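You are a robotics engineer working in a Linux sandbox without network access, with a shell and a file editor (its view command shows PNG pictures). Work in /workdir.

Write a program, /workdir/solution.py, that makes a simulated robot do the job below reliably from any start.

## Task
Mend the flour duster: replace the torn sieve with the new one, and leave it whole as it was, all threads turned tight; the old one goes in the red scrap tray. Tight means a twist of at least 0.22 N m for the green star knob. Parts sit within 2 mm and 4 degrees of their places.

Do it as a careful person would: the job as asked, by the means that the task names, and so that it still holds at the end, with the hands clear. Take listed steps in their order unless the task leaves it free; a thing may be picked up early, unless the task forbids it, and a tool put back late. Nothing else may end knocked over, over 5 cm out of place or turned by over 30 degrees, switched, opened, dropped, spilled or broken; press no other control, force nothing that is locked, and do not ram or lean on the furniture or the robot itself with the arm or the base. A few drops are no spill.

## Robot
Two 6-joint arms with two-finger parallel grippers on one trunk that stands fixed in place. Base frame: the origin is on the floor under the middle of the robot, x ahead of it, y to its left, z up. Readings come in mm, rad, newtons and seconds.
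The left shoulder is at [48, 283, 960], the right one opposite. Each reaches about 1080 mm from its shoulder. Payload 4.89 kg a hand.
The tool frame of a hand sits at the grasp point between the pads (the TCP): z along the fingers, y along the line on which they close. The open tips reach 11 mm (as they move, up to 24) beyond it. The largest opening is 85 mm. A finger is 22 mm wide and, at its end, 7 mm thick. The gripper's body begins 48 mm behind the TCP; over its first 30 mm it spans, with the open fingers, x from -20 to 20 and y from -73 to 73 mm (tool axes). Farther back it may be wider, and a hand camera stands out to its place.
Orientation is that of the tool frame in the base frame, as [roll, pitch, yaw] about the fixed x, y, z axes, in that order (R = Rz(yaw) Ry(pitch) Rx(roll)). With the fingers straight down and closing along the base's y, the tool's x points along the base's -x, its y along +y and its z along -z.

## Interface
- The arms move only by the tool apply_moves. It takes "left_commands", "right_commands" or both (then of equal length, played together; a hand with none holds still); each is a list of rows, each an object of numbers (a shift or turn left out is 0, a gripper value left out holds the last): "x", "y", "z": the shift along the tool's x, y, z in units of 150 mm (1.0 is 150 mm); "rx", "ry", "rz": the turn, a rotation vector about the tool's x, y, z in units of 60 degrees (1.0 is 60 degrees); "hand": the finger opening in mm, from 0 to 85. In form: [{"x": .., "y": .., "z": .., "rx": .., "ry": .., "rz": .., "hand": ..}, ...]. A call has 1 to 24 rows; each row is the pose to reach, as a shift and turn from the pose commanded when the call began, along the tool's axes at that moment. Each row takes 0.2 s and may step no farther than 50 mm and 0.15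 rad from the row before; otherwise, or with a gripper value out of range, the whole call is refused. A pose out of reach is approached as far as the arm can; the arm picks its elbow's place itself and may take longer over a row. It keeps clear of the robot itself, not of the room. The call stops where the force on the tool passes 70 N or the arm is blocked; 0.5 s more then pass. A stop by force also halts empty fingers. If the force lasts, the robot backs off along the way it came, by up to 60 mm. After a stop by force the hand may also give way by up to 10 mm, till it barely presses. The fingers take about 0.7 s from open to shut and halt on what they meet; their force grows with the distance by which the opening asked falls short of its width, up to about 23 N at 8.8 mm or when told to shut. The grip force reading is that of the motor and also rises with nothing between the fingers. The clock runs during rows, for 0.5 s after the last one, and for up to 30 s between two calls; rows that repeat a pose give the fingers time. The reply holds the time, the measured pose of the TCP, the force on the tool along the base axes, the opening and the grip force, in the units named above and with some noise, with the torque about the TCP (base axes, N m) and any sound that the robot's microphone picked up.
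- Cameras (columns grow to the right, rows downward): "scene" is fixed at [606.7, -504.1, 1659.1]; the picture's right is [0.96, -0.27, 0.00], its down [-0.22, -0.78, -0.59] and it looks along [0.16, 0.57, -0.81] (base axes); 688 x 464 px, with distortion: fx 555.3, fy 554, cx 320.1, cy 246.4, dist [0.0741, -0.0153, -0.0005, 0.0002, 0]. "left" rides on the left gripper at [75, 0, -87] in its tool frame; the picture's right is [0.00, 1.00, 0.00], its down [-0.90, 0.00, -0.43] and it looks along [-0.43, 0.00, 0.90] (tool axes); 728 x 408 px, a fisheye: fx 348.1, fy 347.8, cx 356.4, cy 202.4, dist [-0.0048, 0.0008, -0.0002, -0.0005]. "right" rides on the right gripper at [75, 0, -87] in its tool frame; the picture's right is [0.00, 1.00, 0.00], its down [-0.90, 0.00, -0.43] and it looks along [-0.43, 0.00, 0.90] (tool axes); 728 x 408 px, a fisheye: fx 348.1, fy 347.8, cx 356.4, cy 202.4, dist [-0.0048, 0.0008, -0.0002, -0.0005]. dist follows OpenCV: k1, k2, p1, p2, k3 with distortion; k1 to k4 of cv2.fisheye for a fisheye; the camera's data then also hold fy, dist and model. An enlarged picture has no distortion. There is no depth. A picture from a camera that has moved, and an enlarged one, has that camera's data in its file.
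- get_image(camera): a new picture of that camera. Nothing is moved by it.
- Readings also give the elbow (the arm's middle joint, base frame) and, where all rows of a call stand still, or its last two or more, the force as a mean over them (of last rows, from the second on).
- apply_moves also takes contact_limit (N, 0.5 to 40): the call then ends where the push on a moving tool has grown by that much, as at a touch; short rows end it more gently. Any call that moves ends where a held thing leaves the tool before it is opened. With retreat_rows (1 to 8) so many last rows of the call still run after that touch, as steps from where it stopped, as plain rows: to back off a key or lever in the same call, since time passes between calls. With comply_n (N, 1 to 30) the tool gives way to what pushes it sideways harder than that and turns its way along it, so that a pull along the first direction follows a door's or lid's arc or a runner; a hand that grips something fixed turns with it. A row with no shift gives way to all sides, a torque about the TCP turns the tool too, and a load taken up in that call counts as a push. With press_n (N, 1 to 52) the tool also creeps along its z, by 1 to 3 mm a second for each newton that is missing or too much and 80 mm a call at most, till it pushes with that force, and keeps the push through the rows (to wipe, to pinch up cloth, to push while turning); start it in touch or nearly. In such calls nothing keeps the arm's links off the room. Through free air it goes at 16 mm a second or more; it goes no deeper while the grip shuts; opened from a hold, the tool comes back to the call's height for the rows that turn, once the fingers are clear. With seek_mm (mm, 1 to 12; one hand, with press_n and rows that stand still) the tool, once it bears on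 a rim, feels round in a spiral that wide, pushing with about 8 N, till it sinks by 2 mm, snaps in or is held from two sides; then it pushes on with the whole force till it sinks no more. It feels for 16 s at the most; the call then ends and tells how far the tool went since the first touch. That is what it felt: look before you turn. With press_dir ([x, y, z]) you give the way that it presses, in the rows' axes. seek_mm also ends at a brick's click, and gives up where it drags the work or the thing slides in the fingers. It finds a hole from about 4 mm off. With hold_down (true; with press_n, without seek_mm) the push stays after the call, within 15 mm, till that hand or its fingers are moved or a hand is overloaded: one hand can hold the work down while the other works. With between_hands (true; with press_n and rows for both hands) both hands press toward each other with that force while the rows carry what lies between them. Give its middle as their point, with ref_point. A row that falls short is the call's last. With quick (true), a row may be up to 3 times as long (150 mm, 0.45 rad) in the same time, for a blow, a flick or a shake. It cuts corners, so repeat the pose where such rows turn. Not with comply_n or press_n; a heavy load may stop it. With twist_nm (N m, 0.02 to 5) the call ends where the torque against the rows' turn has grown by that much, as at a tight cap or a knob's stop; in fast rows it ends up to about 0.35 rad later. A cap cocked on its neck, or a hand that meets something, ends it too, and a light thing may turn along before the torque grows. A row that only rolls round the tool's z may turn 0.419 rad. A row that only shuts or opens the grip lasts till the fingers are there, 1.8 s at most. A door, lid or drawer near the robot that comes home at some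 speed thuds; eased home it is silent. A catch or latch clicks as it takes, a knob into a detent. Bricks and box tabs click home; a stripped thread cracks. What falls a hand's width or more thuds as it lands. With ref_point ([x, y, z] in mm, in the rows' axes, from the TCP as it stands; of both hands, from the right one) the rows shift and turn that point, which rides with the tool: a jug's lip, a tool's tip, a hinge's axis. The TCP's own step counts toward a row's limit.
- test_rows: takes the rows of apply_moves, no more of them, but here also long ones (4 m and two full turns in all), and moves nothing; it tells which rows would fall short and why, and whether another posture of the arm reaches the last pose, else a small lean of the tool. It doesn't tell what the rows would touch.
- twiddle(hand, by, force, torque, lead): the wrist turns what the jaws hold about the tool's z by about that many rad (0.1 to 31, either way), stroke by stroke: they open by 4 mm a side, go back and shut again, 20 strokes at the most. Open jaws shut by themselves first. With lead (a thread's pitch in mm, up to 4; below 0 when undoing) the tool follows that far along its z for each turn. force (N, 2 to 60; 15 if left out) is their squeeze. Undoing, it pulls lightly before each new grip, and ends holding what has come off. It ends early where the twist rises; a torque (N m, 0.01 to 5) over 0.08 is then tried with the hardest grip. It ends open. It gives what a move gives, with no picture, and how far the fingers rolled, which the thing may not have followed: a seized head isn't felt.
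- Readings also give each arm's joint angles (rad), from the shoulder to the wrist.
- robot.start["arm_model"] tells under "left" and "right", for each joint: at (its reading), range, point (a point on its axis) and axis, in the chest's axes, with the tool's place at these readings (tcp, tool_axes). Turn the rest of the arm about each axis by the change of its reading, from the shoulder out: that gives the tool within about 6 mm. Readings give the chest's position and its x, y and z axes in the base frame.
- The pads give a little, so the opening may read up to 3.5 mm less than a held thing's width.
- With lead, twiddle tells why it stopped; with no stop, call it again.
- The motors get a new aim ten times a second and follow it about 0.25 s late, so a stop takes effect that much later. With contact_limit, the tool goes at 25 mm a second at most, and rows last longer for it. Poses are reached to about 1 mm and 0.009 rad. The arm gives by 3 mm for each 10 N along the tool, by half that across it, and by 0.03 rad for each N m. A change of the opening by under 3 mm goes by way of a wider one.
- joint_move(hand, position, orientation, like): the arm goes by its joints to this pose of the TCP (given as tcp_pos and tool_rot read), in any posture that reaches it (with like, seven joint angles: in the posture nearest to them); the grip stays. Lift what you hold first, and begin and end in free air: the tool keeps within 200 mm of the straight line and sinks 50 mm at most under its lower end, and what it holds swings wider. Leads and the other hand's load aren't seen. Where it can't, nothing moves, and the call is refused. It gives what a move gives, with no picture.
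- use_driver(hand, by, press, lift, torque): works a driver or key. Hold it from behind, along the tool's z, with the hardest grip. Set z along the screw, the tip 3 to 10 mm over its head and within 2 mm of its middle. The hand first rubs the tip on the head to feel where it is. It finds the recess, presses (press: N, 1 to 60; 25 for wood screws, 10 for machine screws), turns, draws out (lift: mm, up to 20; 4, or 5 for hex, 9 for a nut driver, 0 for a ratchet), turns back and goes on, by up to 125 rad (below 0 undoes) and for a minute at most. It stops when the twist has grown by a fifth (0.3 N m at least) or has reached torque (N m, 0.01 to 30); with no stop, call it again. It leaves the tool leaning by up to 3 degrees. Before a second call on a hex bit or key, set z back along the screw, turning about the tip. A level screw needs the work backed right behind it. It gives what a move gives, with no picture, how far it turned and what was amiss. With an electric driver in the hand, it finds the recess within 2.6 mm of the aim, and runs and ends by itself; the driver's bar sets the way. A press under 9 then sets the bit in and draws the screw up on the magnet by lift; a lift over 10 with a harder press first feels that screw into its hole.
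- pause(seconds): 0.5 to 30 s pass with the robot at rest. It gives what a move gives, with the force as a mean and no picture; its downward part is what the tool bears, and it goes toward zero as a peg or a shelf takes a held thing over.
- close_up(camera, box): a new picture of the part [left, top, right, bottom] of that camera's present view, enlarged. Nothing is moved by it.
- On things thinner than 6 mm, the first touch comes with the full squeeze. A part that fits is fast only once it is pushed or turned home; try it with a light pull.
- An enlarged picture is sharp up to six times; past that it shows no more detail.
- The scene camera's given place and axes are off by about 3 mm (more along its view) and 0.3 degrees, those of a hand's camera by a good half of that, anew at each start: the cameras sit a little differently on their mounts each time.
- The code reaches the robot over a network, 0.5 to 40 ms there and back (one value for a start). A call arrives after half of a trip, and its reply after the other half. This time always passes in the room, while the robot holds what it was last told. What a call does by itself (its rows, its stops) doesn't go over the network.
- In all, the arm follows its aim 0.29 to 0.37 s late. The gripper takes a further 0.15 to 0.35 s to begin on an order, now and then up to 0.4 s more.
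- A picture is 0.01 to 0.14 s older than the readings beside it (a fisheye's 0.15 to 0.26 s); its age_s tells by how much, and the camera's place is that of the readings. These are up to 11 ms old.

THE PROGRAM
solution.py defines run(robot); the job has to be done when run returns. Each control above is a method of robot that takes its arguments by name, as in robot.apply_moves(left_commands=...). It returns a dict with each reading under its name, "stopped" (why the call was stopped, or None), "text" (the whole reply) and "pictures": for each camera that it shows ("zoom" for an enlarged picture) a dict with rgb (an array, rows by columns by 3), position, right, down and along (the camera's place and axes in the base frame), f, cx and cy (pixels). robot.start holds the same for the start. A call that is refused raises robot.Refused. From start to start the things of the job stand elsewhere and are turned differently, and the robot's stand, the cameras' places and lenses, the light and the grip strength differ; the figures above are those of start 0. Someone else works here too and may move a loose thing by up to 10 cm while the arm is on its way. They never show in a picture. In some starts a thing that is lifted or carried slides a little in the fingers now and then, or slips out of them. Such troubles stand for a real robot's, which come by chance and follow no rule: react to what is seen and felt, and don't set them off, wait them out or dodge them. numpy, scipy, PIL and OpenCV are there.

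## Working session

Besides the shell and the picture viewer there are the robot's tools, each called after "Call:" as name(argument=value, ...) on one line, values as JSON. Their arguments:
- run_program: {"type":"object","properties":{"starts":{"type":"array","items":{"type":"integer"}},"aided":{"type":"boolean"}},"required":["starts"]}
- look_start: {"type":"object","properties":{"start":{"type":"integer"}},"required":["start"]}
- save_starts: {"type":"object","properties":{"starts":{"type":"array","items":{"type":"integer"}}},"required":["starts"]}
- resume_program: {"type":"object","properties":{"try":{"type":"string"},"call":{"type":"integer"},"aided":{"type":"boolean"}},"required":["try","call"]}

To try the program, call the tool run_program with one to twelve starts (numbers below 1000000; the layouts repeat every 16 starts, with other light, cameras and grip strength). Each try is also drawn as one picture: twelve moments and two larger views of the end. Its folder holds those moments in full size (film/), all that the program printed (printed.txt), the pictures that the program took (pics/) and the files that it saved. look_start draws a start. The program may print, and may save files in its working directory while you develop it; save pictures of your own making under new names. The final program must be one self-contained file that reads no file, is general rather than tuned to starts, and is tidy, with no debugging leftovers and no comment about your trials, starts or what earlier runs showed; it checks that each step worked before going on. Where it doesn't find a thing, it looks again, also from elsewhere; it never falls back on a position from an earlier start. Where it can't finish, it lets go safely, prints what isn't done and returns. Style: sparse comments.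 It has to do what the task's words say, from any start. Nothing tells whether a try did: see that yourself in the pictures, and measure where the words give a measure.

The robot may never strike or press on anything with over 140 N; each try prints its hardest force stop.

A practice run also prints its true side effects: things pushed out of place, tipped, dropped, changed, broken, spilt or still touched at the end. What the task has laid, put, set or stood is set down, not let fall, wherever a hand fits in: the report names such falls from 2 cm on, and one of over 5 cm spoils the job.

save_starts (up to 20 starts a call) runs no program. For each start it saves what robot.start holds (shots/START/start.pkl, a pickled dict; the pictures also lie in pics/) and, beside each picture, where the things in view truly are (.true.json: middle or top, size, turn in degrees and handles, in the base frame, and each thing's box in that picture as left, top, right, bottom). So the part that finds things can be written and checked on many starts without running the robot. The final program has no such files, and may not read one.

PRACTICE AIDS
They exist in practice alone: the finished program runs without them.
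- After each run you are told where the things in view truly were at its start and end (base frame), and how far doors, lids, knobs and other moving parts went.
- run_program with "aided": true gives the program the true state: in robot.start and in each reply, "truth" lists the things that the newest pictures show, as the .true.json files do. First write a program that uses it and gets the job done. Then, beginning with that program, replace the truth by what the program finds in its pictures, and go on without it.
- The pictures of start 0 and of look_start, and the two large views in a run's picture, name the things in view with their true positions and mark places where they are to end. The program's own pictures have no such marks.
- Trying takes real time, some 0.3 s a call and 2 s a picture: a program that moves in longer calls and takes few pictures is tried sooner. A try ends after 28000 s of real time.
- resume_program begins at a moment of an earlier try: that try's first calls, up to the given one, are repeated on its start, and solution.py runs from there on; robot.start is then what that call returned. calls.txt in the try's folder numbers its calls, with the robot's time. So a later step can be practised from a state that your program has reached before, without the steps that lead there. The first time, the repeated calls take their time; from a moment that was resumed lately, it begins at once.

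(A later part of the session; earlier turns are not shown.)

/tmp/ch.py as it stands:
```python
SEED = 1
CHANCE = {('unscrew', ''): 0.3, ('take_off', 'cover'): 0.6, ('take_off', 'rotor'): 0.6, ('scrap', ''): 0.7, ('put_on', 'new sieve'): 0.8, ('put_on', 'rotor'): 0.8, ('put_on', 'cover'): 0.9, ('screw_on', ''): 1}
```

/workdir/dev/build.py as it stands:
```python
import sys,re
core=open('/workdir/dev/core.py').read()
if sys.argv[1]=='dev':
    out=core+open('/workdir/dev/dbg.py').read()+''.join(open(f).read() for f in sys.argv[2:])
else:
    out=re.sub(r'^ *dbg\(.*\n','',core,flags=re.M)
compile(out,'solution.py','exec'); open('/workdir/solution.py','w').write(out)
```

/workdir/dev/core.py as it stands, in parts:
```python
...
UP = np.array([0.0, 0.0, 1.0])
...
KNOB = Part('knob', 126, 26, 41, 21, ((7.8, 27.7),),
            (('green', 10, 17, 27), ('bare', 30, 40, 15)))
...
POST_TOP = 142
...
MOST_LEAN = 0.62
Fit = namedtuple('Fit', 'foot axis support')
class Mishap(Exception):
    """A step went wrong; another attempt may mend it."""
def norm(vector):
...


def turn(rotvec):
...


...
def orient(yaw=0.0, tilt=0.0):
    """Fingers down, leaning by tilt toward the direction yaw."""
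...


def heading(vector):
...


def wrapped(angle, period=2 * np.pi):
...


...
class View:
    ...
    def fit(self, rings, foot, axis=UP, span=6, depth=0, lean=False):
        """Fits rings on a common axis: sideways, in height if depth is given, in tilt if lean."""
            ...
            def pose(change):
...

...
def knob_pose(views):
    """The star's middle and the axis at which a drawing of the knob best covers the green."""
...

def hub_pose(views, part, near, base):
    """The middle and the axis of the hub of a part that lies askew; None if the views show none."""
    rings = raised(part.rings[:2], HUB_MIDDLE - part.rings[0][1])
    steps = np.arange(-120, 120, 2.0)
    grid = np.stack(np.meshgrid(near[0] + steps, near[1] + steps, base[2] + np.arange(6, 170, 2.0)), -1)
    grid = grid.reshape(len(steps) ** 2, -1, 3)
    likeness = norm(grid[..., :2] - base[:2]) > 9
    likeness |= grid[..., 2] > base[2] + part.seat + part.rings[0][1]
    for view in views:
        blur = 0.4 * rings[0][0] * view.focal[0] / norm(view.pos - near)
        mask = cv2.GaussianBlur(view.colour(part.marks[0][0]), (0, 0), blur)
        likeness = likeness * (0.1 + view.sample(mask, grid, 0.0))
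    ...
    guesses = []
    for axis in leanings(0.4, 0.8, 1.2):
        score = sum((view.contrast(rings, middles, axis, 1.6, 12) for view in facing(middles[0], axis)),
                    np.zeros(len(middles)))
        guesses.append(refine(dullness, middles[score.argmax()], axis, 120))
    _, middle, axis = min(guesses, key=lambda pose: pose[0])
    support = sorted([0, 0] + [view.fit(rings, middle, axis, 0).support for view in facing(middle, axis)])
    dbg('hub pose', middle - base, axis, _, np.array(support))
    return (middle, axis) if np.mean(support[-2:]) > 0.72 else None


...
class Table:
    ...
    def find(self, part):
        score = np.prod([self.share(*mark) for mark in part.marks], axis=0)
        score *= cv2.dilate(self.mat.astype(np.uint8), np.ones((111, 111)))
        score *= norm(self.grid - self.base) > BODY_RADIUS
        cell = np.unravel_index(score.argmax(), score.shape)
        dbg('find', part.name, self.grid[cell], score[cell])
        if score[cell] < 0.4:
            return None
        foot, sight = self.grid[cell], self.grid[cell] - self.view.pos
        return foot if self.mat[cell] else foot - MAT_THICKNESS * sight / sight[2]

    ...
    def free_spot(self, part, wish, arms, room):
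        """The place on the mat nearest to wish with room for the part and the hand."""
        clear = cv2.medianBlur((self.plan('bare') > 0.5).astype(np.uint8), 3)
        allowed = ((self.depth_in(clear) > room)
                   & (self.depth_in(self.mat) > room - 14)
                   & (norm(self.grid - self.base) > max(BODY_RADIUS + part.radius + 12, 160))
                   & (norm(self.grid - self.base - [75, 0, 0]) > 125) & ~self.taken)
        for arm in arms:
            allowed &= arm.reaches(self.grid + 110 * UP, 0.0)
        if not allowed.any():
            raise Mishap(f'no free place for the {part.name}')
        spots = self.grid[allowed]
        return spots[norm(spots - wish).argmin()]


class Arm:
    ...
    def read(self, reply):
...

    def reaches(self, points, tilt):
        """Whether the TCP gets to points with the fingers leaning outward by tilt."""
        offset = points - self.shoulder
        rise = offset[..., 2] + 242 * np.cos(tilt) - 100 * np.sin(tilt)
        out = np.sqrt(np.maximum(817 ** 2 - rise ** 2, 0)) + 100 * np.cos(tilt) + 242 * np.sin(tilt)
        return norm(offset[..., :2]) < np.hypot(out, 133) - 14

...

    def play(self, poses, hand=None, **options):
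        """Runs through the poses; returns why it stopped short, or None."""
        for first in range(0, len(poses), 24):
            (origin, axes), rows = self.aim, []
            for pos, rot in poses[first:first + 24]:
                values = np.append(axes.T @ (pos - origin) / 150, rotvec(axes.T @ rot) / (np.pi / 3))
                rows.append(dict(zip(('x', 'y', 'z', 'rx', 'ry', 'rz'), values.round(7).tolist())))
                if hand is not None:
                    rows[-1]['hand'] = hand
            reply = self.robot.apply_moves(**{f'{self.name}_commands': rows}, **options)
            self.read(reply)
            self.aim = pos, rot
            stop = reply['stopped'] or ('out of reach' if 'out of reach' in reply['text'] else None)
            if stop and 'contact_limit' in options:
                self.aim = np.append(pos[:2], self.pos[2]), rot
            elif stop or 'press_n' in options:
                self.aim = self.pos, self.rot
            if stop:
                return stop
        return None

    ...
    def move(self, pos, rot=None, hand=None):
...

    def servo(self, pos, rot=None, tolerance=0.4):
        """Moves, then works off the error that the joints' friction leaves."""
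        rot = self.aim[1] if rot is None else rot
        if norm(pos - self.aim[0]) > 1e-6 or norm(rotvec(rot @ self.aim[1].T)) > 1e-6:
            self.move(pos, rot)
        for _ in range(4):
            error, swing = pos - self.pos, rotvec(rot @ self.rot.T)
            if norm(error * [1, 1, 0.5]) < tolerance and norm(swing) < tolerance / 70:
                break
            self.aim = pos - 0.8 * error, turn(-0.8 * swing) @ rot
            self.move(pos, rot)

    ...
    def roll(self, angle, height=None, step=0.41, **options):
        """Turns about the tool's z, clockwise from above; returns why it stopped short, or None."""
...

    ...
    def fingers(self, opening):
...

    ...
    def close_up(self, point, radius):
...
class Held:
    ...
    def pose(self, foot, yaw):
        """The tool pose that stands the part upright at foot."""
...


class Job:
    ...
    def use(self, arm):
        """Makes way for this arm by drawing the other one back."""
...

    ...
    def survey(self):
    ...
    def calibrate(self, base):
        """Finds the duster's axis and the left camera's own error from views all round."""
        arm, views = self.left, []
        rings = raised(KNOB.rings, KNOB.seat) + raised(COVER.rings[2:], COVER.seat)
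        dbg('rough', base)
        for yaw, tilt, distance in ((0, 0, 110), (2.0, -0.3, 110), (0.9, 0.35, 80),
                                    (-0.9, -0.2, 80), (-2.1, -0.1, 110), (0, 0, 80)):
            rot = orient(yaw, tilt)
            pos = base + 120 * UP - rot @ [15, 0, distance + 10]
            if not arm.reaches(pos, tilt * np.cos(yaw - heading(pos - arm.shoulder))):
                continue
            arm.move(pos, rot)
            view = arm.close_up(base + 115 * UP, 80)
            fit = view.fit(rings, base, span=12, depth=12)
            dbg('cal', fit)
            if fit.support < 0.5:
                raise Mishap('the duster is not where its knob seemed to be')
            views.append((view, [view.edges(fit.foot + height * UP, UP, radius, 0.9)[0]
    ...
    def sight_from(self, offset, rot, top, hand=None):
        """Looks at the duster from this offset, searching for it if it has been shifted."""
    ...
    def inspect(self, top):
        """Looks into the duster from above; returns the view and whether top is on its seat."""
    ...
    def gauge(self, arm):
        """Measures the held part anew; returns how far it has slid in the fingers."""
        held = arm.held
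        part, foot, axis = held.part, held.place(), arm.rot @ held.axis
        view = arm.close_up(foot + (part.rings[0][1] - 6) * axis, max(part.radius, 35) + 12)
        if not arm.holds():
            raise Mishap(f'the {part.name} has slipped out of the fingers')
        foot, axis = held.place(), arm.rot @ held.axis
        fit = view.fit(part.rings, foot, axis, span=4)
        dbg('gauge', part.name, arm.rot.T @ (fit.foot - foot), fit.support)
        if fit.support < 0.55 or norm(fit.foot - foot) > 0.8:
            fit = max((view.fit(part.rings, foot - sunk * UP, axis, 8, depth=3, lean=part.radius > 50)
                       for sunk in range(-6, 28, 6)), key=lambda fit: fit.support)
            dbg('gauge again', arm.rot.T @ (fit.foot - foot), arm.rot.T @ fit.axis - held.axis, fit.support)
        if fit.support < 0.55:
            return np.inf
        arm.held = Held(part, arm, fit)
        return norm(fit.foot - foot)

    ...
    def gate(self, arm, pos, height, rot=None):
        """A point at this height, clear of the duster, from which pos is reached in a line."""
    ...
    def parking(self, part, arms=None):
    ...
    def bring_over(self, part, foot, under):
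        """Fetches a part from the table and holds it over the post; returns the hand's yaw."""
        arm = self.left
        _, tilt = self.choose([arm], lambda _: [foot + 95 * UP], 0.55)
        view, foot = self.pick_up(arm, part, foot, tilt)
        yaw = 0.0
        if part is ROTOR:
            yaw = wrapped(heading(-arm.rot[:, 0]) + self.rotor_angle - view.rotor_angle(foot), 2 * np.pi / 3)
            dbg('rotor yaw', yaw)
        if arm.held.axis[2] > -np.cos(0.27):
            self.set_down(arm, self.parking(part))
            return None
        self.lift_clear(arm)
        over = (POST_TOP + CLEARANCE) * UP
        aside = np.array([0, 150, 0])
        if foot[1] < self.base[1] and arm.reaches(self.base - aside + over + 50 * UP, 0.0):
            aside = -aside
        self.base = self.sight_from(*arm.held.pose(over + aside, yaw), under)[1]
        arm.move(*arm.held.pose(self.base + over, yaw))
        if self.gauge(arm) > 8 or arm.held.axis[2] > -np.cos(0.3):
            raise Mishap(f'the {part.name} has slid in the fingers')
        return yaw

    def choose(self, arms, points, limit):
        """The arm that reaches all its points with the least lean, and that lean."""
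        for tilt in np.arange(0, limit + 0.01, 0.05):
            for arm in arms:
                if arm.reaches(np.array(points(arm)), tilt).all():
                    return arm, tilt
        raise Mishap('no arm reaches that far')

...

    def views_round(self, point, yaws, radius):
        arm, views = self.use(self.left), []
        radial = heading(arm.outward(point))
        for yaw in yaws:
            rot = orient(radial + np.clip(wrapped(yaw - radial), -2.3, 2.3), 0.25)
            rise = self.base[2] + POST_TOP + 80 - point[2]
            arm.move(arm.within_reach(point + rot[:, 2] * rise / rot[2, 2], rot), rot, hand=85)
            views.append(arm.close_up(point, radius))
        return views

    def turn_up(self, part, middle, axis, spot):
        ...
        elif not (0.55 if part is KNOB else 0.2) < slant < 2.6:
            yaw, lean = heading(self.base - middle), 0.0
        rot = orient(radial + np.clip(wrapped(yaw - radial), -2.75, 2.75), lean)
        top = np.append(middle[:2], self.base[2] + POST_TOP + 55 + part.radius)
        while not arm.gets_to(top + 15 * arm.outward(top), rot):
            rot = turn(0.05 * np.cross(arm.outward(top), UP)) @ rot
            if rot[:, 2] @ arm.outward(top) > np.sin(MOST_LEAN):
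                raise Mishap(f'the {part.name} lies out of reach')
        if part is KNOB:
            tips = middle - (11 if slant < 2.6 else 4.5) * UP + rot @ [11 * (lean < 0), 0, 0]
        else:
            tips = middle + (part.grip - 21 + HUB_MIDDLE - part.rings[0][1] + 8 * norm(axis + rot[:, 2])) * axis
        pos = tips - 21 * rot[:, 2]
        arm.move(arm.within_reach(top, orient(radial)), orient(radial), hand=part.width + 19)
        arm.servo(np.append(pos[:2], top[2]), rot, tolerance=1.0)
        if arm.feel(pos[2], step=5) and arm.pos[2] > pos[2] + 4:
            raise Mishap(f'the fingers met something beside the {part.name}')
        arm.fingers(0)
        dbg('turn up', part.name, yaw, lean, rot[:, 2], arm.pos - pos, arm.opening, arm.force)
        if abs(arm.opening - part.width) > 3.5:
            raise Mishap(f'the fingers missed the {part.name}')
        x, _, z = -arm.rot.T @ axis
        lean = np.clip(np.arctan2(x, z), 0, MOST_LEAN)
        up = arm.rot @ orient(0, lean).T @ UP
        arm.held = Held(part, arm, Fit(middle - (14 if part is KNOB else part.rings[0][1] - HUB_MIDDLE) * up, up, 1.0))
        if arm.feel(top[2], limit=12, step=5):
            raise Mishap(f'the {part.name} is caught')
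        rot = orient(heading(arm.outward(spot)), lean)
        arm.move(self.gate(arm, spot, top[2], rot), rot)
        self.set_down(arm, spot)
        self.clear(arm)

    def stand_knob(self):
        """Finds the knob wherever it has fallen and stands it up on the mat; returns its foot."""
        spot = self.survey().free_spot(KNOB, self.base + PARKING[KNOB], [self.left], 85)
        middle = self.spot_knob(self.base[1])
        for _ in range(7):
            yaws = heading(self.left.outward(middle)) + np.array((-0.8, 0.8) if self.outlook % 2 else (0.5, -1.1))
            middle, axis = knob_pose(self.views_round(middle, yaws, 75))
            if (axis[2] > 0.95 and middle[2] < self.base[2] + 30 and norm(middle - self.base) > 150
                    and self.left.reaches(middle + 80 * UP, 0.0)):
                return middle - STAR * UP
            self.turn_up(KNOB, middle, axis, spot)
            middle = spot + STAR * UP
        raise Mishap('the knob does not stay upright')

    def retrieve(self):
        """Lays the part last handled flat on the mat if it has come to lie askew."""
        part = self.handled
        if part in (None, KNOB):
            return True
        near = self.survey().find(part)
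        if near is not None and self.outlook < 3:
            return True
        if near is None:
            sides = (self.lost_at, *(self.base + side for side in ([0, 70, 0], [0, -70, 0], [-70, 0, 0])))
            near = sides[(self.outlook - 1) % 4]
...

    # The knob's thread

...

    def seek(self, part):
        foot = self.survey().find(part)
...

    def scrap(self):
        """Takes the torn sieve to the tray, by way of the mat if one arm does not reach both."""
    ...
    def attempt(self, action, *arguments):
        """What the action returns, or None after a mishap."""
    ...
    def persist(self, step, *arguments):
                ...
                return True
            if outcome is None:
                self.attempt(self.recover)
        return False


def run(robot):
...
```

```bash
cd /workdir; show(){ echo "=== $1"; grep -v " mat \|tray " runs/030_start$1/log.txt | awk -F'[][ ]' -v a=$2 -v b=$3 -v t="$4" '$2>=a && $2<=b && ($0 !~ /truth/ || $0 ~ t)' | cut -c1-190; }; grep calibrated runs/030_start25/log.txt; show 25 82 226 "knob" | head -70; show 25 515 704 "rotor|cover" | head -110
```

```text
[25 35] calibrated [830.56 304.87 750.14  -2.03  -3.    -1.22  -0.14  -0.16  -3.09] 0.088
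=== 25
[82 152] PRINT DROP knob out 0 -> r 32 z 129 tilt 90
[82 152] PRINT Trouble: injected
[91 162] sight knob [0.23 0.36 0.  ] 0.972
[91 162] inspect knob [-2.53  3.19  0.  ] 0.139
[107 179] knob pose [817.08 340.58 878.85] [-0.4   0.92  0.  ] 0.150
[111 192]       truth green star knob [820.0, 335.0, 879.0] 22.000 90 [850.0, 908.0]
[111 192] turn up knob 1.981 0.000 [ 0.  0. -1.] [ 0.72  0.32 -0.35] 41.700 [-0.08  0.02 -0.06]
[112 196]       truth green star knob [820.0, 335.0, 958.0] 22.000 90 [929.0, 987.0]
[113 200]       truth green star knob [766.0, 478.0, 957.0] -62.000 55 [925.0, 988.0]
[114 201]       truth green star knob [766.0, 478.0, 931.0] -62.000 55 [899.0, 962.0]
[115 202]       truth green star knob [761.0, 476.0, 931.0] -62.000 55 [900.0, 963.0]
[116 204]       truth green star knob [760.0, 481.0, 816.0] -62.000 55 [785.0, 848.0]
[117 204]       truth green star knob [760.0, 481.0, 816.0] -62.000 55 [784.0, 848.0]
[118 204] gauge knob [ 3.17  5.13 -2.26] 0.319
[118 204] gauge again [20.69  0.28 -2.93] [-0.  0. -0.] 0.542
[119 206]       truth green star knob [760.0, 481.0, 806.0] -62.000 55 [775.0, 838.0]
[120 208]       truth green star knob [759.0, 481.0, 769.0] -62.000 55 [737.0, 800.0]
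[121 209]       truth green star knob [759.0, 481.0, 768.0] -62.000 55 [736.0, 800.0]
[121 209] set down knob [764.54 481.2  750.14] True 7.077 [-0.3 -0.1  1.1]
[122 211]       truth green star knob [758.0, 484.0, 766.0] -59.000 46 [737.0, 795.0]
[130 220] knob pose [762.15 485.41 770.4 ] [0.77 0.2  0.61] 0.115
[135 236]       truth green star knob [758.0, 485.0, 766.0] -60.000 47 [737.0, 796.0]
[135 236] turn up knob 0.253 0.000 [ 0.  0. -1.] [0.05 0.39 0.2 ] 41.900 [-0.03  0.01  0.  ]
[136 241]       truth green star knob [758.0, 485.0, 885.0] -60.000 48 [856.0, 914.0]
[137 245]       truth green star knob [758.0, 484.0, 955.0] -60.000 47 [926.0, 984.0]
[138 247]       truth green star knob [770.0, 479.0, 955.0] -62.000 12 [936.0, 974.0]
[139 247]    >> apply_moves ['heard: thud']
[139 247]       truth green star knob [703.0, 475.0, 766.0] -86.000 20 [744.0, 788.0]
[140 248]    >> apply_moves ['stopped in row 1 (left hand): the held thing left the tool; the commanded pose is now the measured one']
[140 248]       truth green star knob [694.0, 471.0, 766.0] -80.000 46 [737.0, 795.0]
[140 248] PRINT Trouble: the left arm stopped: stopped in row 1 (left hand): the held thing left the tool; the commanded pose is now the measured one
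[148 258] sight knob [-0.18 -0.08  0.  ] 1.000
[148 258] inspect knob [-1.98  2.82  0.  ] 0.125
[164 277] knob pose [690.67 469.29 770.86] [-0.7  -0.38  0.61] 0.149
[169 296]       truth green star knob [693.0, 471.0, 766.0] -79.000 48 [737.0, 796.0]
[169 296] turn up knob -2.642 0.000 [ 0.  0. -1.] [0.63 0.81 0.34] 42.300 [-0.08 -0.02  0.02]
[170 302]       truth green star knob [694.0, 471.0, 884.0] -79.000 48 [855.0, 914.0]
[171 305]       truth green star knob [693.0, 471.0, 954.0] -79.000 48 [924.0, 983.0]
[172 310]       truth green star knob [807.0, 476.0, 955.0] 70.000 12 [936.0, 974.0]
[173 311]       truth green star knob [807.0, 476.0, 929.0] 70.000 12 [910.0, 948.0]
[174 312]       truth green star knob [801.0, 475.0, 929.0] 70.000 12 [910.0, 948.0]
[175 314]    >> apply_moves ['heard: thud', 'stopped in row 5 (left hand): the held thing left the tool; the commanded pose is now the measured one']
[175 314]       truth green star knob [731.0, 487.0, 767.0] 177.000 48 [736.0, 797.0]
[175 314] PRINT Trouble: the left arm stopped: stopped in row 5 (left hand): the held thing left the tool; the commanded pose is now the measured one
[176 315]       truth green star knob [731.0, 486.0, 766.0] 172.000 46 [737.0, 795.0]
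[186 327] sight knob [ 0.05 -0.23  0.  ] 1.000
[186 327] inspect knob [-3.69  4.2   0.  ] 0.181
[201 343] knob pose [727.03 488.89 771.42] [-0.57  0.52  0.64] 0.158
[206 361]       truth green star knob [731.0, 486.0, 766.0] 171.000 47 [737.0, 795.0]
[206 361] turn up knob 2.403 0.000 [ 0.  0. -1.] [0.17 0.01 0.38] 41.500 [-0.18 -0.2  -0.06]
[207 367]       truth green star knob [730.0, 486.0, 884.0] 171.000 47 [855.0, 913.0]
[208 370]       truth green star knob [730.0, 486.0, 952.0] 171.000 47 [923.0, 981.0]
[209 375]       truth green star knob [771.0, 128.0, 952.0] -7.000 11 [934.0, 970.0]
[210 376]       truth green star knob [770.0, 128.0, 927.0] -7.000 11 [909.0, 945.0]
[211 377]       truth green star knob [768.0, 129.0, 927.0] -7.000 11 [909.0, 945.0]
[212 379]       truth green star knob [719.0, 7.0, 812.0] -7.000 11 [794.0, 830.0]
[213 380]       truth green star knob [720.0, 7.0, 812.0] -7.000 11 [794.0, 830.0]
[214 380] gauge knob [-2.2  -2.07  1.57] 0.389
[214 380] gauge again [28.09 -0.13 -4.29] [ 0. -0.  0.] 0.444
[215 381]       truth green star knob [721.0, 7.0, 802.0] -7.000 11 [784.0, 820.0]
[216 384]       truth green star knob [720.0, 7.0, 765.0] -7.000 11 [747.0, 783.0]
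[217 385] set down knob [720.41   6.9  750.14] True 8.009 [-0.2  0.  -0.2]
[218 386]       truth green star knob [716.0, 9.0, 763.0] -7.000 0 [750.0, 777.0]
[226 397] knob pose [716.25   8.56 768.94] [0.03 0.01 1.  ] 0.169
[226 397] DONE unscrew the knob
=== 25
[515 871] sight new sieve [-0.03  0.27  0.  ] 0.880
[515 871] inspect new sieve [ 0.62 -0.14  0.  ] 0.674
[515 871] DONE put the new sieve in
[519 875] find rotor [732.48 537.07 750.14] 0.818
[523 881] hover rotor [735.82 537.65 750.14] [3.33 0.58 0.  ] 0.944
[528 888] grasp rotor 21.400 [0.14 0.01 0.05]
[530 889] in hand [0.34 0.41 0.  ] [0. 0. 1.] 0.935
[530 889] rotor yaw -0.995
[531 890]       truth brush rotor [744.0, 532.0, 795.0] -37.000 1 [779.0, 811.0]
[532 892]       truth brush rotor [770.0, 470.0, 935.0] -37.000 0 [919.0, 951.0]
[533 894]       truth brush rotor [830.0, 445.0, 935.0] -94.000 0 [920.0, 951.0]
[534 896]       truth brush rotor [830.0, 446.0, 935.0] -94.000 0 [920.0, 951.0]
[535 896] sight new sieve [0.57 0.14 0.  ] 0.139
[536 898]       truth brush rotor [733.0, 429.0, 1031.0] -38.000 8 [1008.0, 1054.0]
[539 900] sight new sieve [ 0.09 -0.27  0.  ] 0.623
[540 904]       truth brush rotor [830.0, 445.0, 936.0] -94.000 0 [920.0, 952.0]
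[541 905]       truth brush rotor [830.0, 445.0, 936.0] -94.000 0 [920.0, 951.0]
[542 905] sight new sieve [0.37 0.59 0.  ] 0.153
[543 908]       truth brush rotor [732.0, 429.0, 1031.0] -37.000 8 [1008.0, 1054.0]
[544 908]       truth brush rotor [732.0, 429.0, 1031.0] -38.000 8 [1008.0, 1054.0]
[545 908] sight new sieve [0.43 0.34 0.  ] 0.745
[545 908] PRINT Trouble: the duster is not to be seen
[547 913]       truth brush rotor [732.0, 429.0, 937.0] -38.000 8 [914.0, 959.0]
[548 914]       truth brush rotor [742.0, 458.0, 935.0] -37.000 0 [919.0, 951.0]
[549 916]       truth brush rotor [740.0, 460.0, 821.0] -37.000 0 [805.0, 837.0]
[551 917] gauge rotor [-0.02 -0.07 -0.  ] 0.899
[552 918]       truth brush rotor [740.0, 461.0, 811.0] -37.000 0 [795.0, 826.0]
[553 920]       truth brush rotor [741.0, 461.0, 774.0] -37.000 0 [758.0, 789.0]
[554 922]       truth brush rotor [740.0, 461.0, 765.0] -37.000 0 [750.0, 781.0]
[554 922] set down rotor [732.48 467.07 750.14] True -0.100 [0.1 0.7 0.5]
[555 923]       truth brush rotor [741.0, 462.0, 765.0] -37.000 0 [750.0, 781.0]
[561 930] find rotor [729.   465.14 750.14] 0.808
[564 933] find rotor [729.   465.14 750.14] 0.809
[568 938] hover rotor [732.71 467.82 750.14] [3.71 2.68 0.  ] 0.924
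[571 943]       truth brush rotor [741.0, 462.0, 766.0] -37.000 0 [750.0, 781.0]
[571 943] grasp rotor 21.600 [0.08 0.22 0.17]
[573 944] in hand [0.07 0.46 0.  ] [0. 0. 1.] 0.912
[573 944] rotor yaw -0.998
[574 946]       truth brush rotor [741.0, 463.0, 796.0] -38.000 0 [780.0, 811.0]
[575 947]       truth brush rotor [743.0, 458.0, 935.0] -38.000 0 [919.0, 951.0]
[576 950]       truth brush rotor [830.0, 445.0, 936.0] -95.000 1 [919.0, 952.0]
[577 951]       truth brush rotor [830.0, 445.0, 935.0] -95.000 0 [919.0, 951.0]
[578 951] sight new sieve [0.07 0.04 0.  ] 0.111
[579 954]       truth brush rotor [733.0, 430.0, 1031.0] -38.000 9 [1008.0, 1054.0]
[581 954] sight new sieve [-0.13 -0.29  0.  ] 0.617
[582 958]       truth brush rotor [830.0, 446.0, 936.0] -95.000 1 [920.0, 952.0]
[584 959] sight new sieve [0.35 0.25 0.  ] 0.097
[585 962]       truth brush rotor [733.0, 429.0, 1031.0] -38.000 9 [1007.0, 1054.0]
[586 963]       truth brush rotor [733.0, 429.0, 1030.0] -38.000 9 [1007.0, 1054.0]
[587 963] sight new sieve [-0.01 -0.02  0.  ] 0.712
[587 963] PRINT Trouble: the duster is not to be seen
[589 967]       truth brush rotor [733.0, 430.0, 937.0] -38.000 9 [913.0, 960.0]
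[590 968]       truth brush rotor [736.0, 454.0, 936.0] -38.000 0 [920.0, 952.0]
[591 970]       truth brush rotor [687.0, 532.0, 821.0] -38.000 0 [805.0, 837.0]
[593 971] gauge rotor [ 0.34 -0.24 -0.  ] 0.885
[594 972]       truth brush rotor [687.0, 532.0, 812.0] -38.000 0 [796.0, 827.0]
[595 974]       truth brush rotor [687.0, 532.0, 774.0] -38.000 0 [758.0, 790.0]
[596 976]       truth brush rotor [687.0, 532.0, 766.0] -38.000 0 [750.0, 781.0]
[596 976] set down rotor [679.   537.14 750.14] True -0.100 [-0.3 -0.2  0.3]
[597 977]       truth brush rotor [687.0, 532.0, 765.0] -38.000 0 [750.0, 781.0]
[603 984] find rotor [676.86 534.83 750.14] 0.862
[606 986] find rotor [676.86 534.83 750.14] 0.862
[610 991] hover rotor [678.95 537.78 750.14] [2.1  2.95 0.  ] 0.951
[611 992]       truth brush rotor [694.0, 480.0, 765.0] -37.000 0 [750.0, 781.0]
[612 994]       truth brush rotor [697.0, 454.0, 765.0] -37.000 0 [750.0, 781.0]
[616 998] grasp rotor 0.000 [ 0.01 -0.11 -0.14]
[616 998] PRINT Trouble: the fingers missed the rotor
[622 1006] find rotor [684.86 454.83 750.14] 0.844
[631 1018] hub pose [-141.29  154.81   23.01] [-0.04  0.04  1.  ] -416.158 [0.   0.   0.83 0.88 0.93]
[636 1051]       truth brush rotor [698.0, 454.0, 765.0] -37.000 0 [750.0, 781.0]
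[636 1051] turn up rotor -0.831 0.000 [ 0.  0. -1.] [ 0.79 -0.41 -0.11] 21.500 [-0.17 -0.09  0.32]
[637 1057]       truth brush rotor [697.0, 453.0, 885.0] -37.000 0 [869.0, 900.0]
[638 1061]       truth brush rotor [698.0, 454.0, 964.0] -37.000 0 [949.0, 980.0]
[639 1063]       truth brush rotor [695.0, 388.0, 964.0] 8.000 0 [949.0, 980.0]
[640 1064]       truth brush rotor [694.0, 389.0, 936.0] 8.000 0 [920.0, 952.0]
[641 1064]       truth brush rotor [695.0, 389.0, 936.0] 8.000 0 [920.0, 952.0]
[642 1066]       truth brush rotor [695.0, 389.0, 822.0] 8.000 0 [806.0, 837.0]
[643 1067]       truth brush rotor [695.0, 389.0, 822.0] 8.000 0 [806.0, 838.0]
[644 1067] gauge rotor [-0.06  0.26 -0.  ] 0.849
[645 1068]       truth brush rotor [696.0, 388.0, 812.0] 8.000 0 [796.0, 827.0]
[646 1070]       truth brush rotor [695.0, 387.0, 774.0] 8.000 0 [758.0, 790.0]
[647 1072]       truth brush rotor [695.0, 388.0, 766.0] 8.000 0 [750.0, 781.0]
[647 1072] set down rotor [684.86 386.83 750.14] True -0.692 [0.3 0.  0.7]
[648 1074]       truth brush rotor [695.0, 388.0, 765.0] 8.000 0 [750.0, 781.0]
[653 1079] find rotor [678.86 382.83 750.14] 0.818
[657 1084] hover rotor [684.96 386.68 750.14] [6.1  3.85 0.  ] 0.924
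[662 1090] grasp rotor 21.700 [ 0.24 -0.13  0.01]
[664 1092] in hand [-0.47 -0.05  0.  ] [0. 0. 1.] 0.842
[664 1092] rotor yaw 0.315
[665 1092]       truth brush rotor [694.0, 388.0, 795.0] 8.000 0 [780.0, 811.0]
[666 1094]       truth brush rotor [695.0, 388.0, 935.0] 8.000 0 [919.0, 950.0]
[667 1096]       truth brush rotor [840.0, 460.0, 936.0] 26.000 0 [920.0, 952.0]
[669 1097] sight new sieve [ 0.26 -0.02  0.  ] 0.889
[670 1099]       truth brush rotor [841.0, 310.0, 935.0] 26.000 0 [919.0, 951.0]
[671 1100]       truth brush rotor [841.0, 310.0, 936.0] 26.000 0 [920.0, 951.0]
[673 1101] gauge rotor [-0.36  0.51 -0.  ] 0.863
[674 1102]       truth brush rotor [840.0, 309.0, 935.0] 26.000 0 [920.0, 951.0]
[675 1105]       truth brush rotor [840.0, 309.0, 897.0] 26.000 0 [881.0, 912.0]
[676 1106]       truth brush rotor [840.0, 309.0, 896.0] 30.000 0 [881.0, 912.0]
[677 1106]       truth brush rotor [839.0, 310.0, 897.0] 30.000 0 [881.0, 912.0]
[678 1107]       truth brush rotor [839.0, 309.0, 897.0] 30.000 0 [881.0, 913.0]
[679 1108]       truth brush rotor [840.0, 309.0, 896.0] 30.000 0 [881.0, 912.0]
[679 1108] start [  0.87   0.24 130.9 ]
[680 1114]       truth brush rotor [840.0, 310.0, 838.0] 33.000 0 [822.0, 854.0]
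[681 1115]       truth brush rotor [839.0, 310.0, 837.0] 33.000 0 [821.0, 853.0]
[681 1115] slide rotor 0 True [ 0.34 -0.07 71.6 ] [-0.6  0.2  0.9]
[682 1116]       truth brush rotor [839.0, 310.0, 837.0] 33.000 0 [821.0, 852.0]
[687 1120] sight rotor [-0.29  0.06  0.  ] 0.880
[687 1120] inspect rotor [ 0.52 -0.5   0.  ] 0.639
```

```bash
cd /workdir; show(){ echo "=== $1"; grep -v " mat " runs/030_start$1/log.txt | awk -F'[][ ]' -v a=$2 -v b=$3 -v t="$4" '$2>=a && $2<=b && ($0 !~ /truth/ || $0 ~ t)' | cut -c1-190; }; show 22 189 233 "torn"; grep calibrated runs/030_start27/log.txt; show 27 389 433 "cover"; grep calibrated runs/030_start24/log.txt; show 24 151 255 "torn" | grep -v truth; show 18 372 426 "new sieve"; show 18 517 590 "cover"
```

```text
=== 22
[191 313] PRINT DROP torn sieve out 2 -> r 176 z 24 tilt 12
[191 313] PRINT Trouble: injected
[196 318] find torn sieve [884.05 112.65 749.94] 0.663
[199 321] tray [868.05  63.65] [186. 140.]
[199 321] find torn sieve [884.05 112.65 749.94] 0.666
[202 325] sight torn sieve [-0.08  0.04  0.  ] 0.843
[202 325] inspect torn sieve [-1.58 -0.22  0.  ] 0.257
[202 325] scrap left 0.000 [868.05  81.65 752.94]
[206 330] hover torn sieve [876.34 112.44 765.82] [-7.71 -0.21 15.88] 0.932
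[210 335]       truth torn sieve [877.0, 113.0, 776.0] -99.000 11 [754.0, 797.0]
[210 335] grasp torn sieve 23.200 [-0.43 -0.2   1.35]
[211 336]       truth torn sieve [877.0, 113.0, 776.0] -100.000 11 [754.0, 797.0]
[212 336] in hand [-0.21  2.97  1.22] [-0.   -0.2   0.98] 0.862
[213 338]       truth torn sieve [878.0, 113.0, 804.0] -103.000 3 [792.0, 817.0]
[214 339]       truth torn sieve [877.0, 113.0, 926.0] -103.000 3 [914.0, 939.0]
[215 341]       truth torn sieve [865.0, 89.0, 928.0] -126.000 8 [910.0, 946.0]
[216 343]       truth torn sieve [869.0, 80.0, 815.0] -126.000 8 [797.0, 833.0]
[218 344] gauge torn sieve [ 0.3   0.36 -0.07] 0.609
[219 345]       truth torn sieve [869.0, 79.0, 805.0] -126.000 8 [787.0, 823.0]
[220 347]       truth torn sieve [868.0, 80.0, 770.0] -126.000 8 [752.0, 788.0]
[220 347] set down torn sieve [868.05  81.65 752.94] True 9.223 [0.1 0.6 0.1]
[222 348] gauge torn sieve [-0.1   0.02 -0.  ] 0.629
[222 348] PRINT Trouble: the torn sieve found no level place to rest
[223 349]       truth torn sieve [869.0, 80.0, 770.0] -126.000 8 [752.0, 788.0]
[223 349] PRINT Trouble: no free place for the torn sieve
[223 349] PRINT Trouble: no free place for the torn sieve
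[224 350]       truth torn sieve [869.0, 80.0, 769.0] -126.000 7 [752.0, 787.0]
[225 352]       truth torn sieve [868.0, 80.0, 763.0] -126.000 0 [754.0, 772.0]
[229 357] find torn sieve [869.97  78.7  749.94] 0.801
[232 360] tray [868.97  62.7 ] [180. 138.]
[232 360] find torn sieve [869.97  78.7  749.94] 0.804
[232 360] DONE put the torn sieve in the tray
[26 35] calibrated [772.68 273.78 750.05  -0.66   2.22  -1.77   0.97   0.79  -3.  ] 0.083
=== 27
[389 572] PRINT DROP cover in 2 -> r 121 z 36 tilt 28
[389 572] PRINT Trouble: injected
[394 577] find cover [818.61 163.96 750.05] 0.741
[397 580] find cover [818.61 163.96 750.05] 0.740
[401 587] hover cover [813.12 165.52 750.05] [-5.49  1.57  0.  ] 0.226
[401 587] PRINT Trouble: the cover is not where it was
[407 596] find cover [820.61 157.96 750.05] 0.425
[410 598] find cover [820.61 157.96 750.05] 0.429
[414 606] hover cover [813.12 166.91 774.6 ] [-7.49  8.95 24.55] 0.883
[417 610]       truth duster cover [814.0, 155.0, 768.0] -98.000 5 [748.0, 787.0]
[419 612] grasp cover 0.100 [ 0.17  0.11 -0.08]
[419 612] PRINT Trouble: the fingers missed the cover
[425 621] find cover [814.61 153.96 750.05] 0.943
[433 631]    >> apply_moves ['left hand out of reach, approached as far as the arm can: row 6 (row 6: joint 3 at its end (1 is at the shoulder); short by 3.0 mm and 0.07 rad)']
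[433 631] PRINT Trouble: the left arm stopped: out of reach
[25 34] calibrated [737.37 216.26 750.38  -0.65   0.04   2.42   0.32  -0.68  -0.66] 0.111
=== 24
[151 252] PRINT DROP torn sieve out 1 -> r 115 z 33 tilt 28
[151 252] PRINT Trouble: injected
[156 257] find torn sieve [801.57 119.91 750.38] 0.436
[159 260] tray [875.57 -27.09] [186. 140.]
[159 260] find torn sieve [801.57 119.91 750.38] 0.436
[162 264] sight torn sieve [0.04 0.29 0.  ] 0.856
[162 264] inspect torn sieve [-1.61 -0.81  0.  ] 0.319
[162 264] scrap left 0.100 [875.57  -9.09 753.38]
[166 271] hover torn sieve [792.47 120.53 750.38] [-9.11  0.62  0.  ] 0.286
[166 271] PRINT Trouble: the torn sieve is not where it was
[172 281] find torn sieve [689.61 -31.79 750.38] 0.138
[181 294] hub pose [35.28 79.79  0.64] [-0.06  0.34  0.94] -241.505 [0.   0.   0.26 0.27 0.33]
[184 314] tray [877.61 -29.79] [184. 140.]
[184 314] find torn sieve [695.61 -23.79 750.38] 0.150
[187 318] sight torn sieve [ 0.02 -0.26  0.  ] 0.870
[187 318] inspect torn sieve [-1.31  0.55  0.  ] 0.333
[187 318] PRINT Trouble: the torn sieve is not to be seen
[192 324] find torn sieve [813.64 115.95 750.38] 0.211
[201 334] hub pose [  60.88 -100.69   33.8 ] [ 0.11 -0.4   0.91] -432.000 [0.   0.   0.77 1.   1.  ]
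[206 370] turn up torn sieve -1.289 -0.426 [-0.03  0.36 -0.93] [ 1.6  -1.06  0.18] 21.100 [-0.29 -0.42  0.79]
[214 386] gauge torn sieve [-0.72  0.68  0.05] 0.673
[214 386] gauge again [ 1.18  0.69 -1.35] [-0.06 -0.    0.01] 0.861
[217 392] set down torn sieve [679.64  53.95 750.38] True 0.679 [-0.5 -0.1  1.4]
[223 399] tray [876.64 -29.05] [182. 138.]
[223 399] find torn sieve [679.64  53.95 750.38] 0.855
[226 403] sight torn sieve [ 0.18 -0.06  0.  ] 0.870
[226 403] inspect torn sieve [-1.46 -0.93  0.  ] 0.278
[226 403] scrap right 0.000 [876.64 -47.05 753.38]
[231 412] hover torn sieve [679.05  53.24 750.38] [-0.58 -0.71  0.  ] 0.963
[236 419] grasp torn sieve 21.200 [-0.05 -0.16  0.11]
[238 420] in hand [ 0.09 -1.42  0.  ] [0. 0. 1.] 0.862
[244 428] gauge torn sieve [ 0.36  0.46 -0.  ] 0.767
[247 434] set down torn sieve [876.64 -47.05 753.38] True 1.000 [-1.2  0.6  1.2]
[254 444] find torn sieve [879.81 -48.11 750.38] 0.624
=== 18
[375 612] PRINT DROP new sieve in 0 -> r 141 z 14 tilt 5
[375 612] PRINT Trouble: injected
[380 617] find new sieve [775.11  11.84 750.  ] 0.325
[389 627] hub pose [   1.89 -141.22   14.74] [0.04 0.01 1.  ] -432.000 [0.   0.   0.69 0.76 0.85]
[389 627] PRINT Trouble: no free place for the new sieve
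[394 652] find new sieve [779.11  11.84 750.  ] 0.827
[397 654] find new sieve [779.11  11.84 750.  ] 0.824
[401 661] hover new sieve [777.52  11.53 755.76] [-1.59 -0.31  5.76] 0.829
[405 667]       truth new sieve [778.0, 11.0, 764.0] -115.000 5 [748.0, 780.0]
[405 667] grasp new sieve 22.100 [-0.12 -0.07  0.17]
[407 668] in hand [ 0.36 -1.08 -1.4 ] [ 0.03 -0.    1.  ] 0.633
[408 669]       truth new sieve [778.0, 11.0, 794.0] -115.000 5 [778.0, 811.0]
[409 671]       truth new sieve [778.0, 11.0, 930.0] -115.000 5 [914.0, 946.0]
[410 674]       truth new sieve [778.0, 3.0, 929.0] 154.000 5 [914.0, 944.0]
[412 675] sight None [-1.27  0.13  0.  ] 0.875
[413 677]       truth new sieve [779.0, 152.0, 929.0] 154.000 5 [914.0, 944.0]
[414 678]       truth new sieve [778.0, 152.0, 929.0] 154.000 5 [914.0, 944.0]
[415 678] gauge new sieve [-0.76  0.35 -0.01] 0.642
[415 678] gauge again [-1.89  0.26 -1.49] [0.09 0.   0.  ] 0.873
[416 680]       truth new sieve [777.0, 152.0, 930.0] 155.000 0 [921.0, 939.0]
[417 682]       truth new sieve [778.0, 152.0, 903.0] 155.000 0 [894.0, 912.0]
[418 682]       truth new sieve [777.0, 152.0, 903.0] 155.000 0 [894.0, 912.0]
[418 682] start [  0.02   0.17 145.13]
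[419 688]       truth new sieve [777.0, 152.0, 845.0] 155.000 0 [835.0, 854.0]
[420 690]       truth new sieve [777.0, 152.0, 827.0] 155.000 0 [818.0, 836.0]
[420 690] slide new sieve 0 True [-0.48  0.16 69.13] [-0.1  0.   0.6]
[426 696] sight new sieve [-0.26 -0.3   0.  ] 0.815
[426 696] inspect new sieve [0.55 0.45 0.  ] 0.618
[426 696] DONE put the new sieve in
=== 18
[517 799] PRINT DROP cover in 3 -> r 44 z 124 tilt 33
[517 799] PRINT Trouble: injected
[522 804] find cover [1059.04 -108.3   750.  ] 0.165
[529 814]    >> apply_moves ['left hand out of reach, approached as far as the arm can: row 9 (row 9: joint 6 at its end (1 is at the shoulder); short by 3.0 mm and 0.157 rad)']
[529 814] PRINT Trouble: the left arm stopped: out of reach
[535 821] find cover [1075.04 -110.3   750.  ] 0.453
[538 824] find cover [1075.04 -108.3   750.  ] 0.439
[538 824] PRINT Trouble: no arm reaches that far
[543 829] find cover [555.04 307.7  750.  ] 0.145
[552 839] hub pose [  7.91  15.14 103.42] [ 0.05 -0.5   0.86] -279.795 [0.   0.   0.24 0.33 0.36]
[555 859] find cover [553.04 309.7  750.  ] 0.150
[558 863] sight cover [ 0.15 -0.22  0.  ] 0.296
[561 865] sight cover [ 1.2  48.95  0.  ] 0.310
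[561 865] PRINT Trouble: the duster is not to be seen
[566 874] find cover [1053.04  131.7   750.  ] 0.135
[575 885] hub pose [  3.13  47.81 129.2 ] [0.12 0.49 0.86] -365.555 [0.   0.   0.26 0.56 0.81]
[578 904] find cover [1051.04  129.7   750.  ] 0.126
[581 907] sight cover [-0.13 -0.22  0.  ] 0.301
[584 910] sight cover [ 0.92 49.15  0.  ] 0.329
[584 910] PRINT Trouble: the duster is not to be seen
[589 918] find cover [1063.04 -106.3   750.  ] 0.320
```

```bash
cd /workdir; cp dev/core.py dev/core_v4.py; python - <<'E'
import re
p='dev/core.py'; s=open(p).read()
def rep(a,b,n=1):
    global s
    assert s.count(a)==n,(s.count(a),a)
    s=s.replace(a,b)
# exact reach
rep(s[s.index("    def reaches(self, points, tilt):"):s.index("    def play(self, poses")], '''    def reaches(self, points, fingers=-UP):
        """Whether the TCP gets to points with the fingers in this direction."""
        wrist = points - 242 * fingers - self.shoulder
        out = np.sqrt(np.maximum(norm(wrist[..., :2]) ** 2 - 133 ** 2, 0))
        pan = np.arctan2(wrist[..., 1], wrist[..., 0]) + self.side * np.arctan2(133, out)
        tilt = np.arctan2(fingers[0] * np.cos(pan) + fingers[1] * np.sin(pan), -fingers[2])
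        return np.hypot(out - 100 * np.cos(tilt), wrist[..., 2] - 100 * np.sin(tilt)) < 804

    def outward(self, point):
        offset = (point - self.shoulder) * [1, 1, 0]
        return offset / norm(offset)

    def leaning(self, point, tilt):
        """The tool's orientation at point with the fingers leaning outward by tilt."""
        return orient(heading(self.outward(point)), tilt)

    def within_reach(self, point, rot=None):
        """The point, drawn toward the shoulder as far as need be."""
        while not self.reaches(point, (self.aim[1] if rot is None else rot)[:, 2]):
            point = point - 5 * self.outward(point)
        return point

''')
rep("allowed &= arm.reaches(self.grid + 110 * UP, 0.0)","allowed &= arm.reaches(self.grid + 110 * UP)")
rep("if not arm.reaches(pos, tilt * np.cos(yaw - heading(pos - arm.shoulder))):","if not arm.reaches(pos, rot[:, 2]):")
rep("arm.reaches(self.base - aside + over + 50 * UP, 0.0)","arm.reaches(self.base - aside + over + 50 * UP)")
rep("if arm.reaches(np.array(points(arm)), tilt).all():","if all(arm.reaches(point, arm.leaning(point, tilt)[:, 2]) for point in points(arm)):")
rep("self.left.reaches(middle + 80 * UP, 0.0)","self.left.reaches(middle + 80 * UP)")
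rep("self.sight_from(*arm.held.pose(over + aside, yaw), under)","self.sight_from(*arm.held.pose(over + aside, 0.0), under)")
rep('''    def servo(self, pos''','''    def hover(self, point, yaw, hand=None):
        """Brings the upright hand as near to point and yaw as the arm and the wrist allow."""
        radial = heading(self.outward(point))
        swing = np.clip(wrapped(yaw - radial), -2.75, 2.75)
        if abs(swing - self.wrist) > 2.8:
            self.roll(self.wrist)
        rot = orient(radial + swing)
        self.move(self.within_reach(point, rot), rot, hand)

    def servo(self, pos''')
rep(s[s.index("    def views_round("):s.index("        if part is KNOB:\n            tips")], '''    def views_round(self, point, swings, radius):
        """Close-ups of point with the hand turned by each of the swings, as far as the arm reaches."""
        arm, views = self.use(self.left), []
        rise = self.base[2] + POST_TOP + 70 - point[2]
        for swing in swings:
            rot = orient(heading(arm.outward(point)) + swing)
            pos = point + rot @ [0.48 * rise - 33, 0, -rise]
            if abs(swing) < 1.2 or arm.reaches(pos - 30 * arm.outward(pos)):
                arm.hover(pos, heading(-rot[:, 0]), hand=85)
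                views.append(arm.close_up(point, radius))
        return views

    def turn_up(self, part, middle, axis, spot):
        """Lays a fallen part down at spot, turned toward upright as far as the hand can lean."""
        arm, slant = self.left, np.arccos(axis[2])
        yaw, lean = heading(axis), 0.0 if part is KNOB else -min(slant, MOST_LEAN)
        if slant > 2.6 and norm((middle - spot)[:2]) < 40:
            yaw, lean = heading(arm.outward(middle)) + 2.5 * np.sign(middle[1] - self.base[1]), -0.75
        elif not (0.55 if part is KNOB else 0.2) < slant < 2.6:
            yaw, lean = heading(self.base - middle), 0.0
        top = np.append(middle[:2], self.base[2] + POST_TOP + 55 + part.radius)
        arm.hover(top, yaw, hand=part.width + 19)
        above = arm.aim
        rot = above[1] @ turn([0, -lean, 0])
        while not arm.reaches(top + 15 * arm.outward(top), rot[:, 2]):
            rot = turn(0.05 * np.cross(arm.outward(top), UP)) @ rot
            if rot[:, 2] @ arm.outward(top) > np.sin(MOST_LEAN):
                raise Mishap(f'the {part.name} lies out of reach')
''')
rep('''        arm.move(arm.within_reach(top, orient(radial)), orient(radial), hand=part.width + 19)
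''','')
rep('''        rot = orient(heading(arm.outward(spot)), lean)
        arm.move(self.gate(arm, spot, top[2], rot), rot)
''','''        arm.move(*above)
        rot = arm.leaning(spot, lean)
        arm.move(self.gate(arm, spot, top[2], rot), rot)
''')
rep('''            yaws = heading(self.left.outward(middle)) + np.array((-0.8, 0.8) if self.outlook % 2 else (0.5, -1.1))
            middle, axis = knob_pose(self.views_round(middle, yaws, 75))
''','''            swings = (-0.9, 0.9) if self.outlook % 2 else (0.6, -1.15)
            middle, axis = knob_pose(self.views_round(middle, swings, 75))
''')
rep(s[s.index("        near = self.survey().find(part)\n        if near is not None and"):s.index("    # The knob's thread")], '''        middle = self.survey().find(part)
        if middle is not None and self.outlook < 2:
            return True
        if middle is None or self.outlook % 3 == 0:
            middle = self.base if self.outlook % 2 else self.lost_at
        middle = np.append(middle[:2], self.base[2] + 70)
        for radius in (140, 60):
            views = self.views_round(middle, (-2.3, -1.15, 0, 1.15, 2.3), radius)
            middle, axis, support = hub_pose(views, part, middle, radius, self.base)
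        if support > 0.72 and (axis[2] < 0.98 or middle[2] > self.base[2] + 40):
            self.turn_up(part, middle, axis, self.parking(part))
        return True

''')
rep('''def hub_pose(views, part, near, base):
    """The middle and the axis of the hub of a part that lies askew; None if the views show none."""''','''def hub_pose(views, part, near, span, base):
    """Fits the hub of a part that lies askew within span of near; the fit's foot is the hub's middle."""''')
rep("steps = np.arange(-120, 120, 2.0)","steps = np.arange(-span, span, 2.0)")
rep("    return (middle, axis) if np.mean(support[-2:]) > 0.72 else None","    return Fit(middle, axis, np.mean(support[-2:]))")
rep('''        self.survey()
        spot = self.parking(part)
        view, seated = self.inspect(part)
        if not seated:
            self.seek(part)
            return True
''','''        lying = self.survey().find(part)
        view, seated = self.inspect(part)
        if not seated:
            if lying is None:
                raise Mishap(f'the {part.name} is not to be seen')
            return True
        spot = self.parking(part)
''')
rep(s[s.index("    def seek(self, part):"):s.index("    def scrap(self):")],'')
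rep('''            if outcome is None:
                self.attempt(self.recover)
''','''            if outcome is None:
                self.attempt(self.recover)
            else:
                self.outlook, self.handled = 0, None
''')
rep("if fit.support < 0.55 or norm(fit.foot - foot) > 0.8:","if fit.support < (0.7 if part.radius > 50 else 0.55) or norm(fit.foot - foot) > 0.8:")
open(p,'w').write(s)
E
cat dev/stats.py | head -30; grep -h "gauge " runs/0{24,28}_start*/log.txt | grep -v again | awk '{n=$4; print n, $NF}' | sort -k1,1 -k2,2n | awk '{c[$1]++; if (c[$1]<=5) print}'
```

```text
import re,sys,collections,numpy as np
D=collections.defaultdict(list)
for run in sys.argv[1:]:
    for l in open(run+'/log.txt'):
        m=re.match(r'\[\d+ \d+\] (find|hover|gauge|inspect|sight) ([a-zA-Z ]+?) \[.* ([\d.]+)$',l)
        if m: D[m.group(1)+' '+m.group(2)].append((float(m.group(3)),run[-2:]))
        m=re.match(r'\[\d+ \d+\] (in hand|calibrated) .* ([\d.]+)$',l)
        if m: D[m.group(1)].append((float(m.group(2)),run[-2:]))
        m=re.match(r'\[\d+ \d+\] cal Fit.* ([\d.]+)\)$',l)
        if m: D['cal'].append((float(m.group(1)),run[-2:]))
        m=re.match(r'\[\d+ \d+\] inspect ([a-z ]+?) \[([^\]]*)\]',l)
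        if m: D['off '+m.group(1)].append((-round(float(np.linalg.norm(np.array(m.group(2).split(),float))),2),run[-2:]))
        m=re.match(r'\[\d+ \d+\] slide ([a-z ]+?) (\d)',l)
        if m: D['tries '+m.group(1)].append((-int(m.group(2)),run[-2:]))
for k in sorted(D):
    v=sorted(D[k]); print(k.ljust(20),len(v),'median',v[len(v)//2][0],'low',' '.join('%g(%s)'%x for x in v[:6]))
cover 0.415
cover 0.881
cover 0.892
cover 0.898
cover 0.913
knob 0.694
knob 1.000
knob 1.000
knob 1.000
knob 1.000
new 0.234
new 0.535
new 0.742
new 0.752
new 0.762
rotor 0.821
rotor 0.825
rotor 0.842
rotor 0.842
rotor 0.847
torn 0.368
torn 0.417
torn 0.547
torn 0.557
torn 0.559
```

```bash
cd /workdir; python - <<'E'
p='dev/core.py'; s=open(p).read()
def rep(a,b,n=1):
    global s
    assert s.count(a)==n,(s.count(a),a)
    s=s.replace(a,b)
rep("if abs(swing - self.wrist) > 2.8:","if swing * self.wrist < 0:")
rep("score *= cv2.dilate(self.mat.astype(np.uint8), np.ones((111, 111)))","score *= np.where(self.mat, 1.0, 0.75 * cv2.dilate(self.mat.astype(np.uint8), np.ones((111, 111))))")
open(p,'w').write(s)
E
python dev/build.py dev /tmp/ch.py dev/inject.py; python -m pyflakes dev/core.py 2>/dev/null | grep -v dbg
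```

```text
(no output)
```

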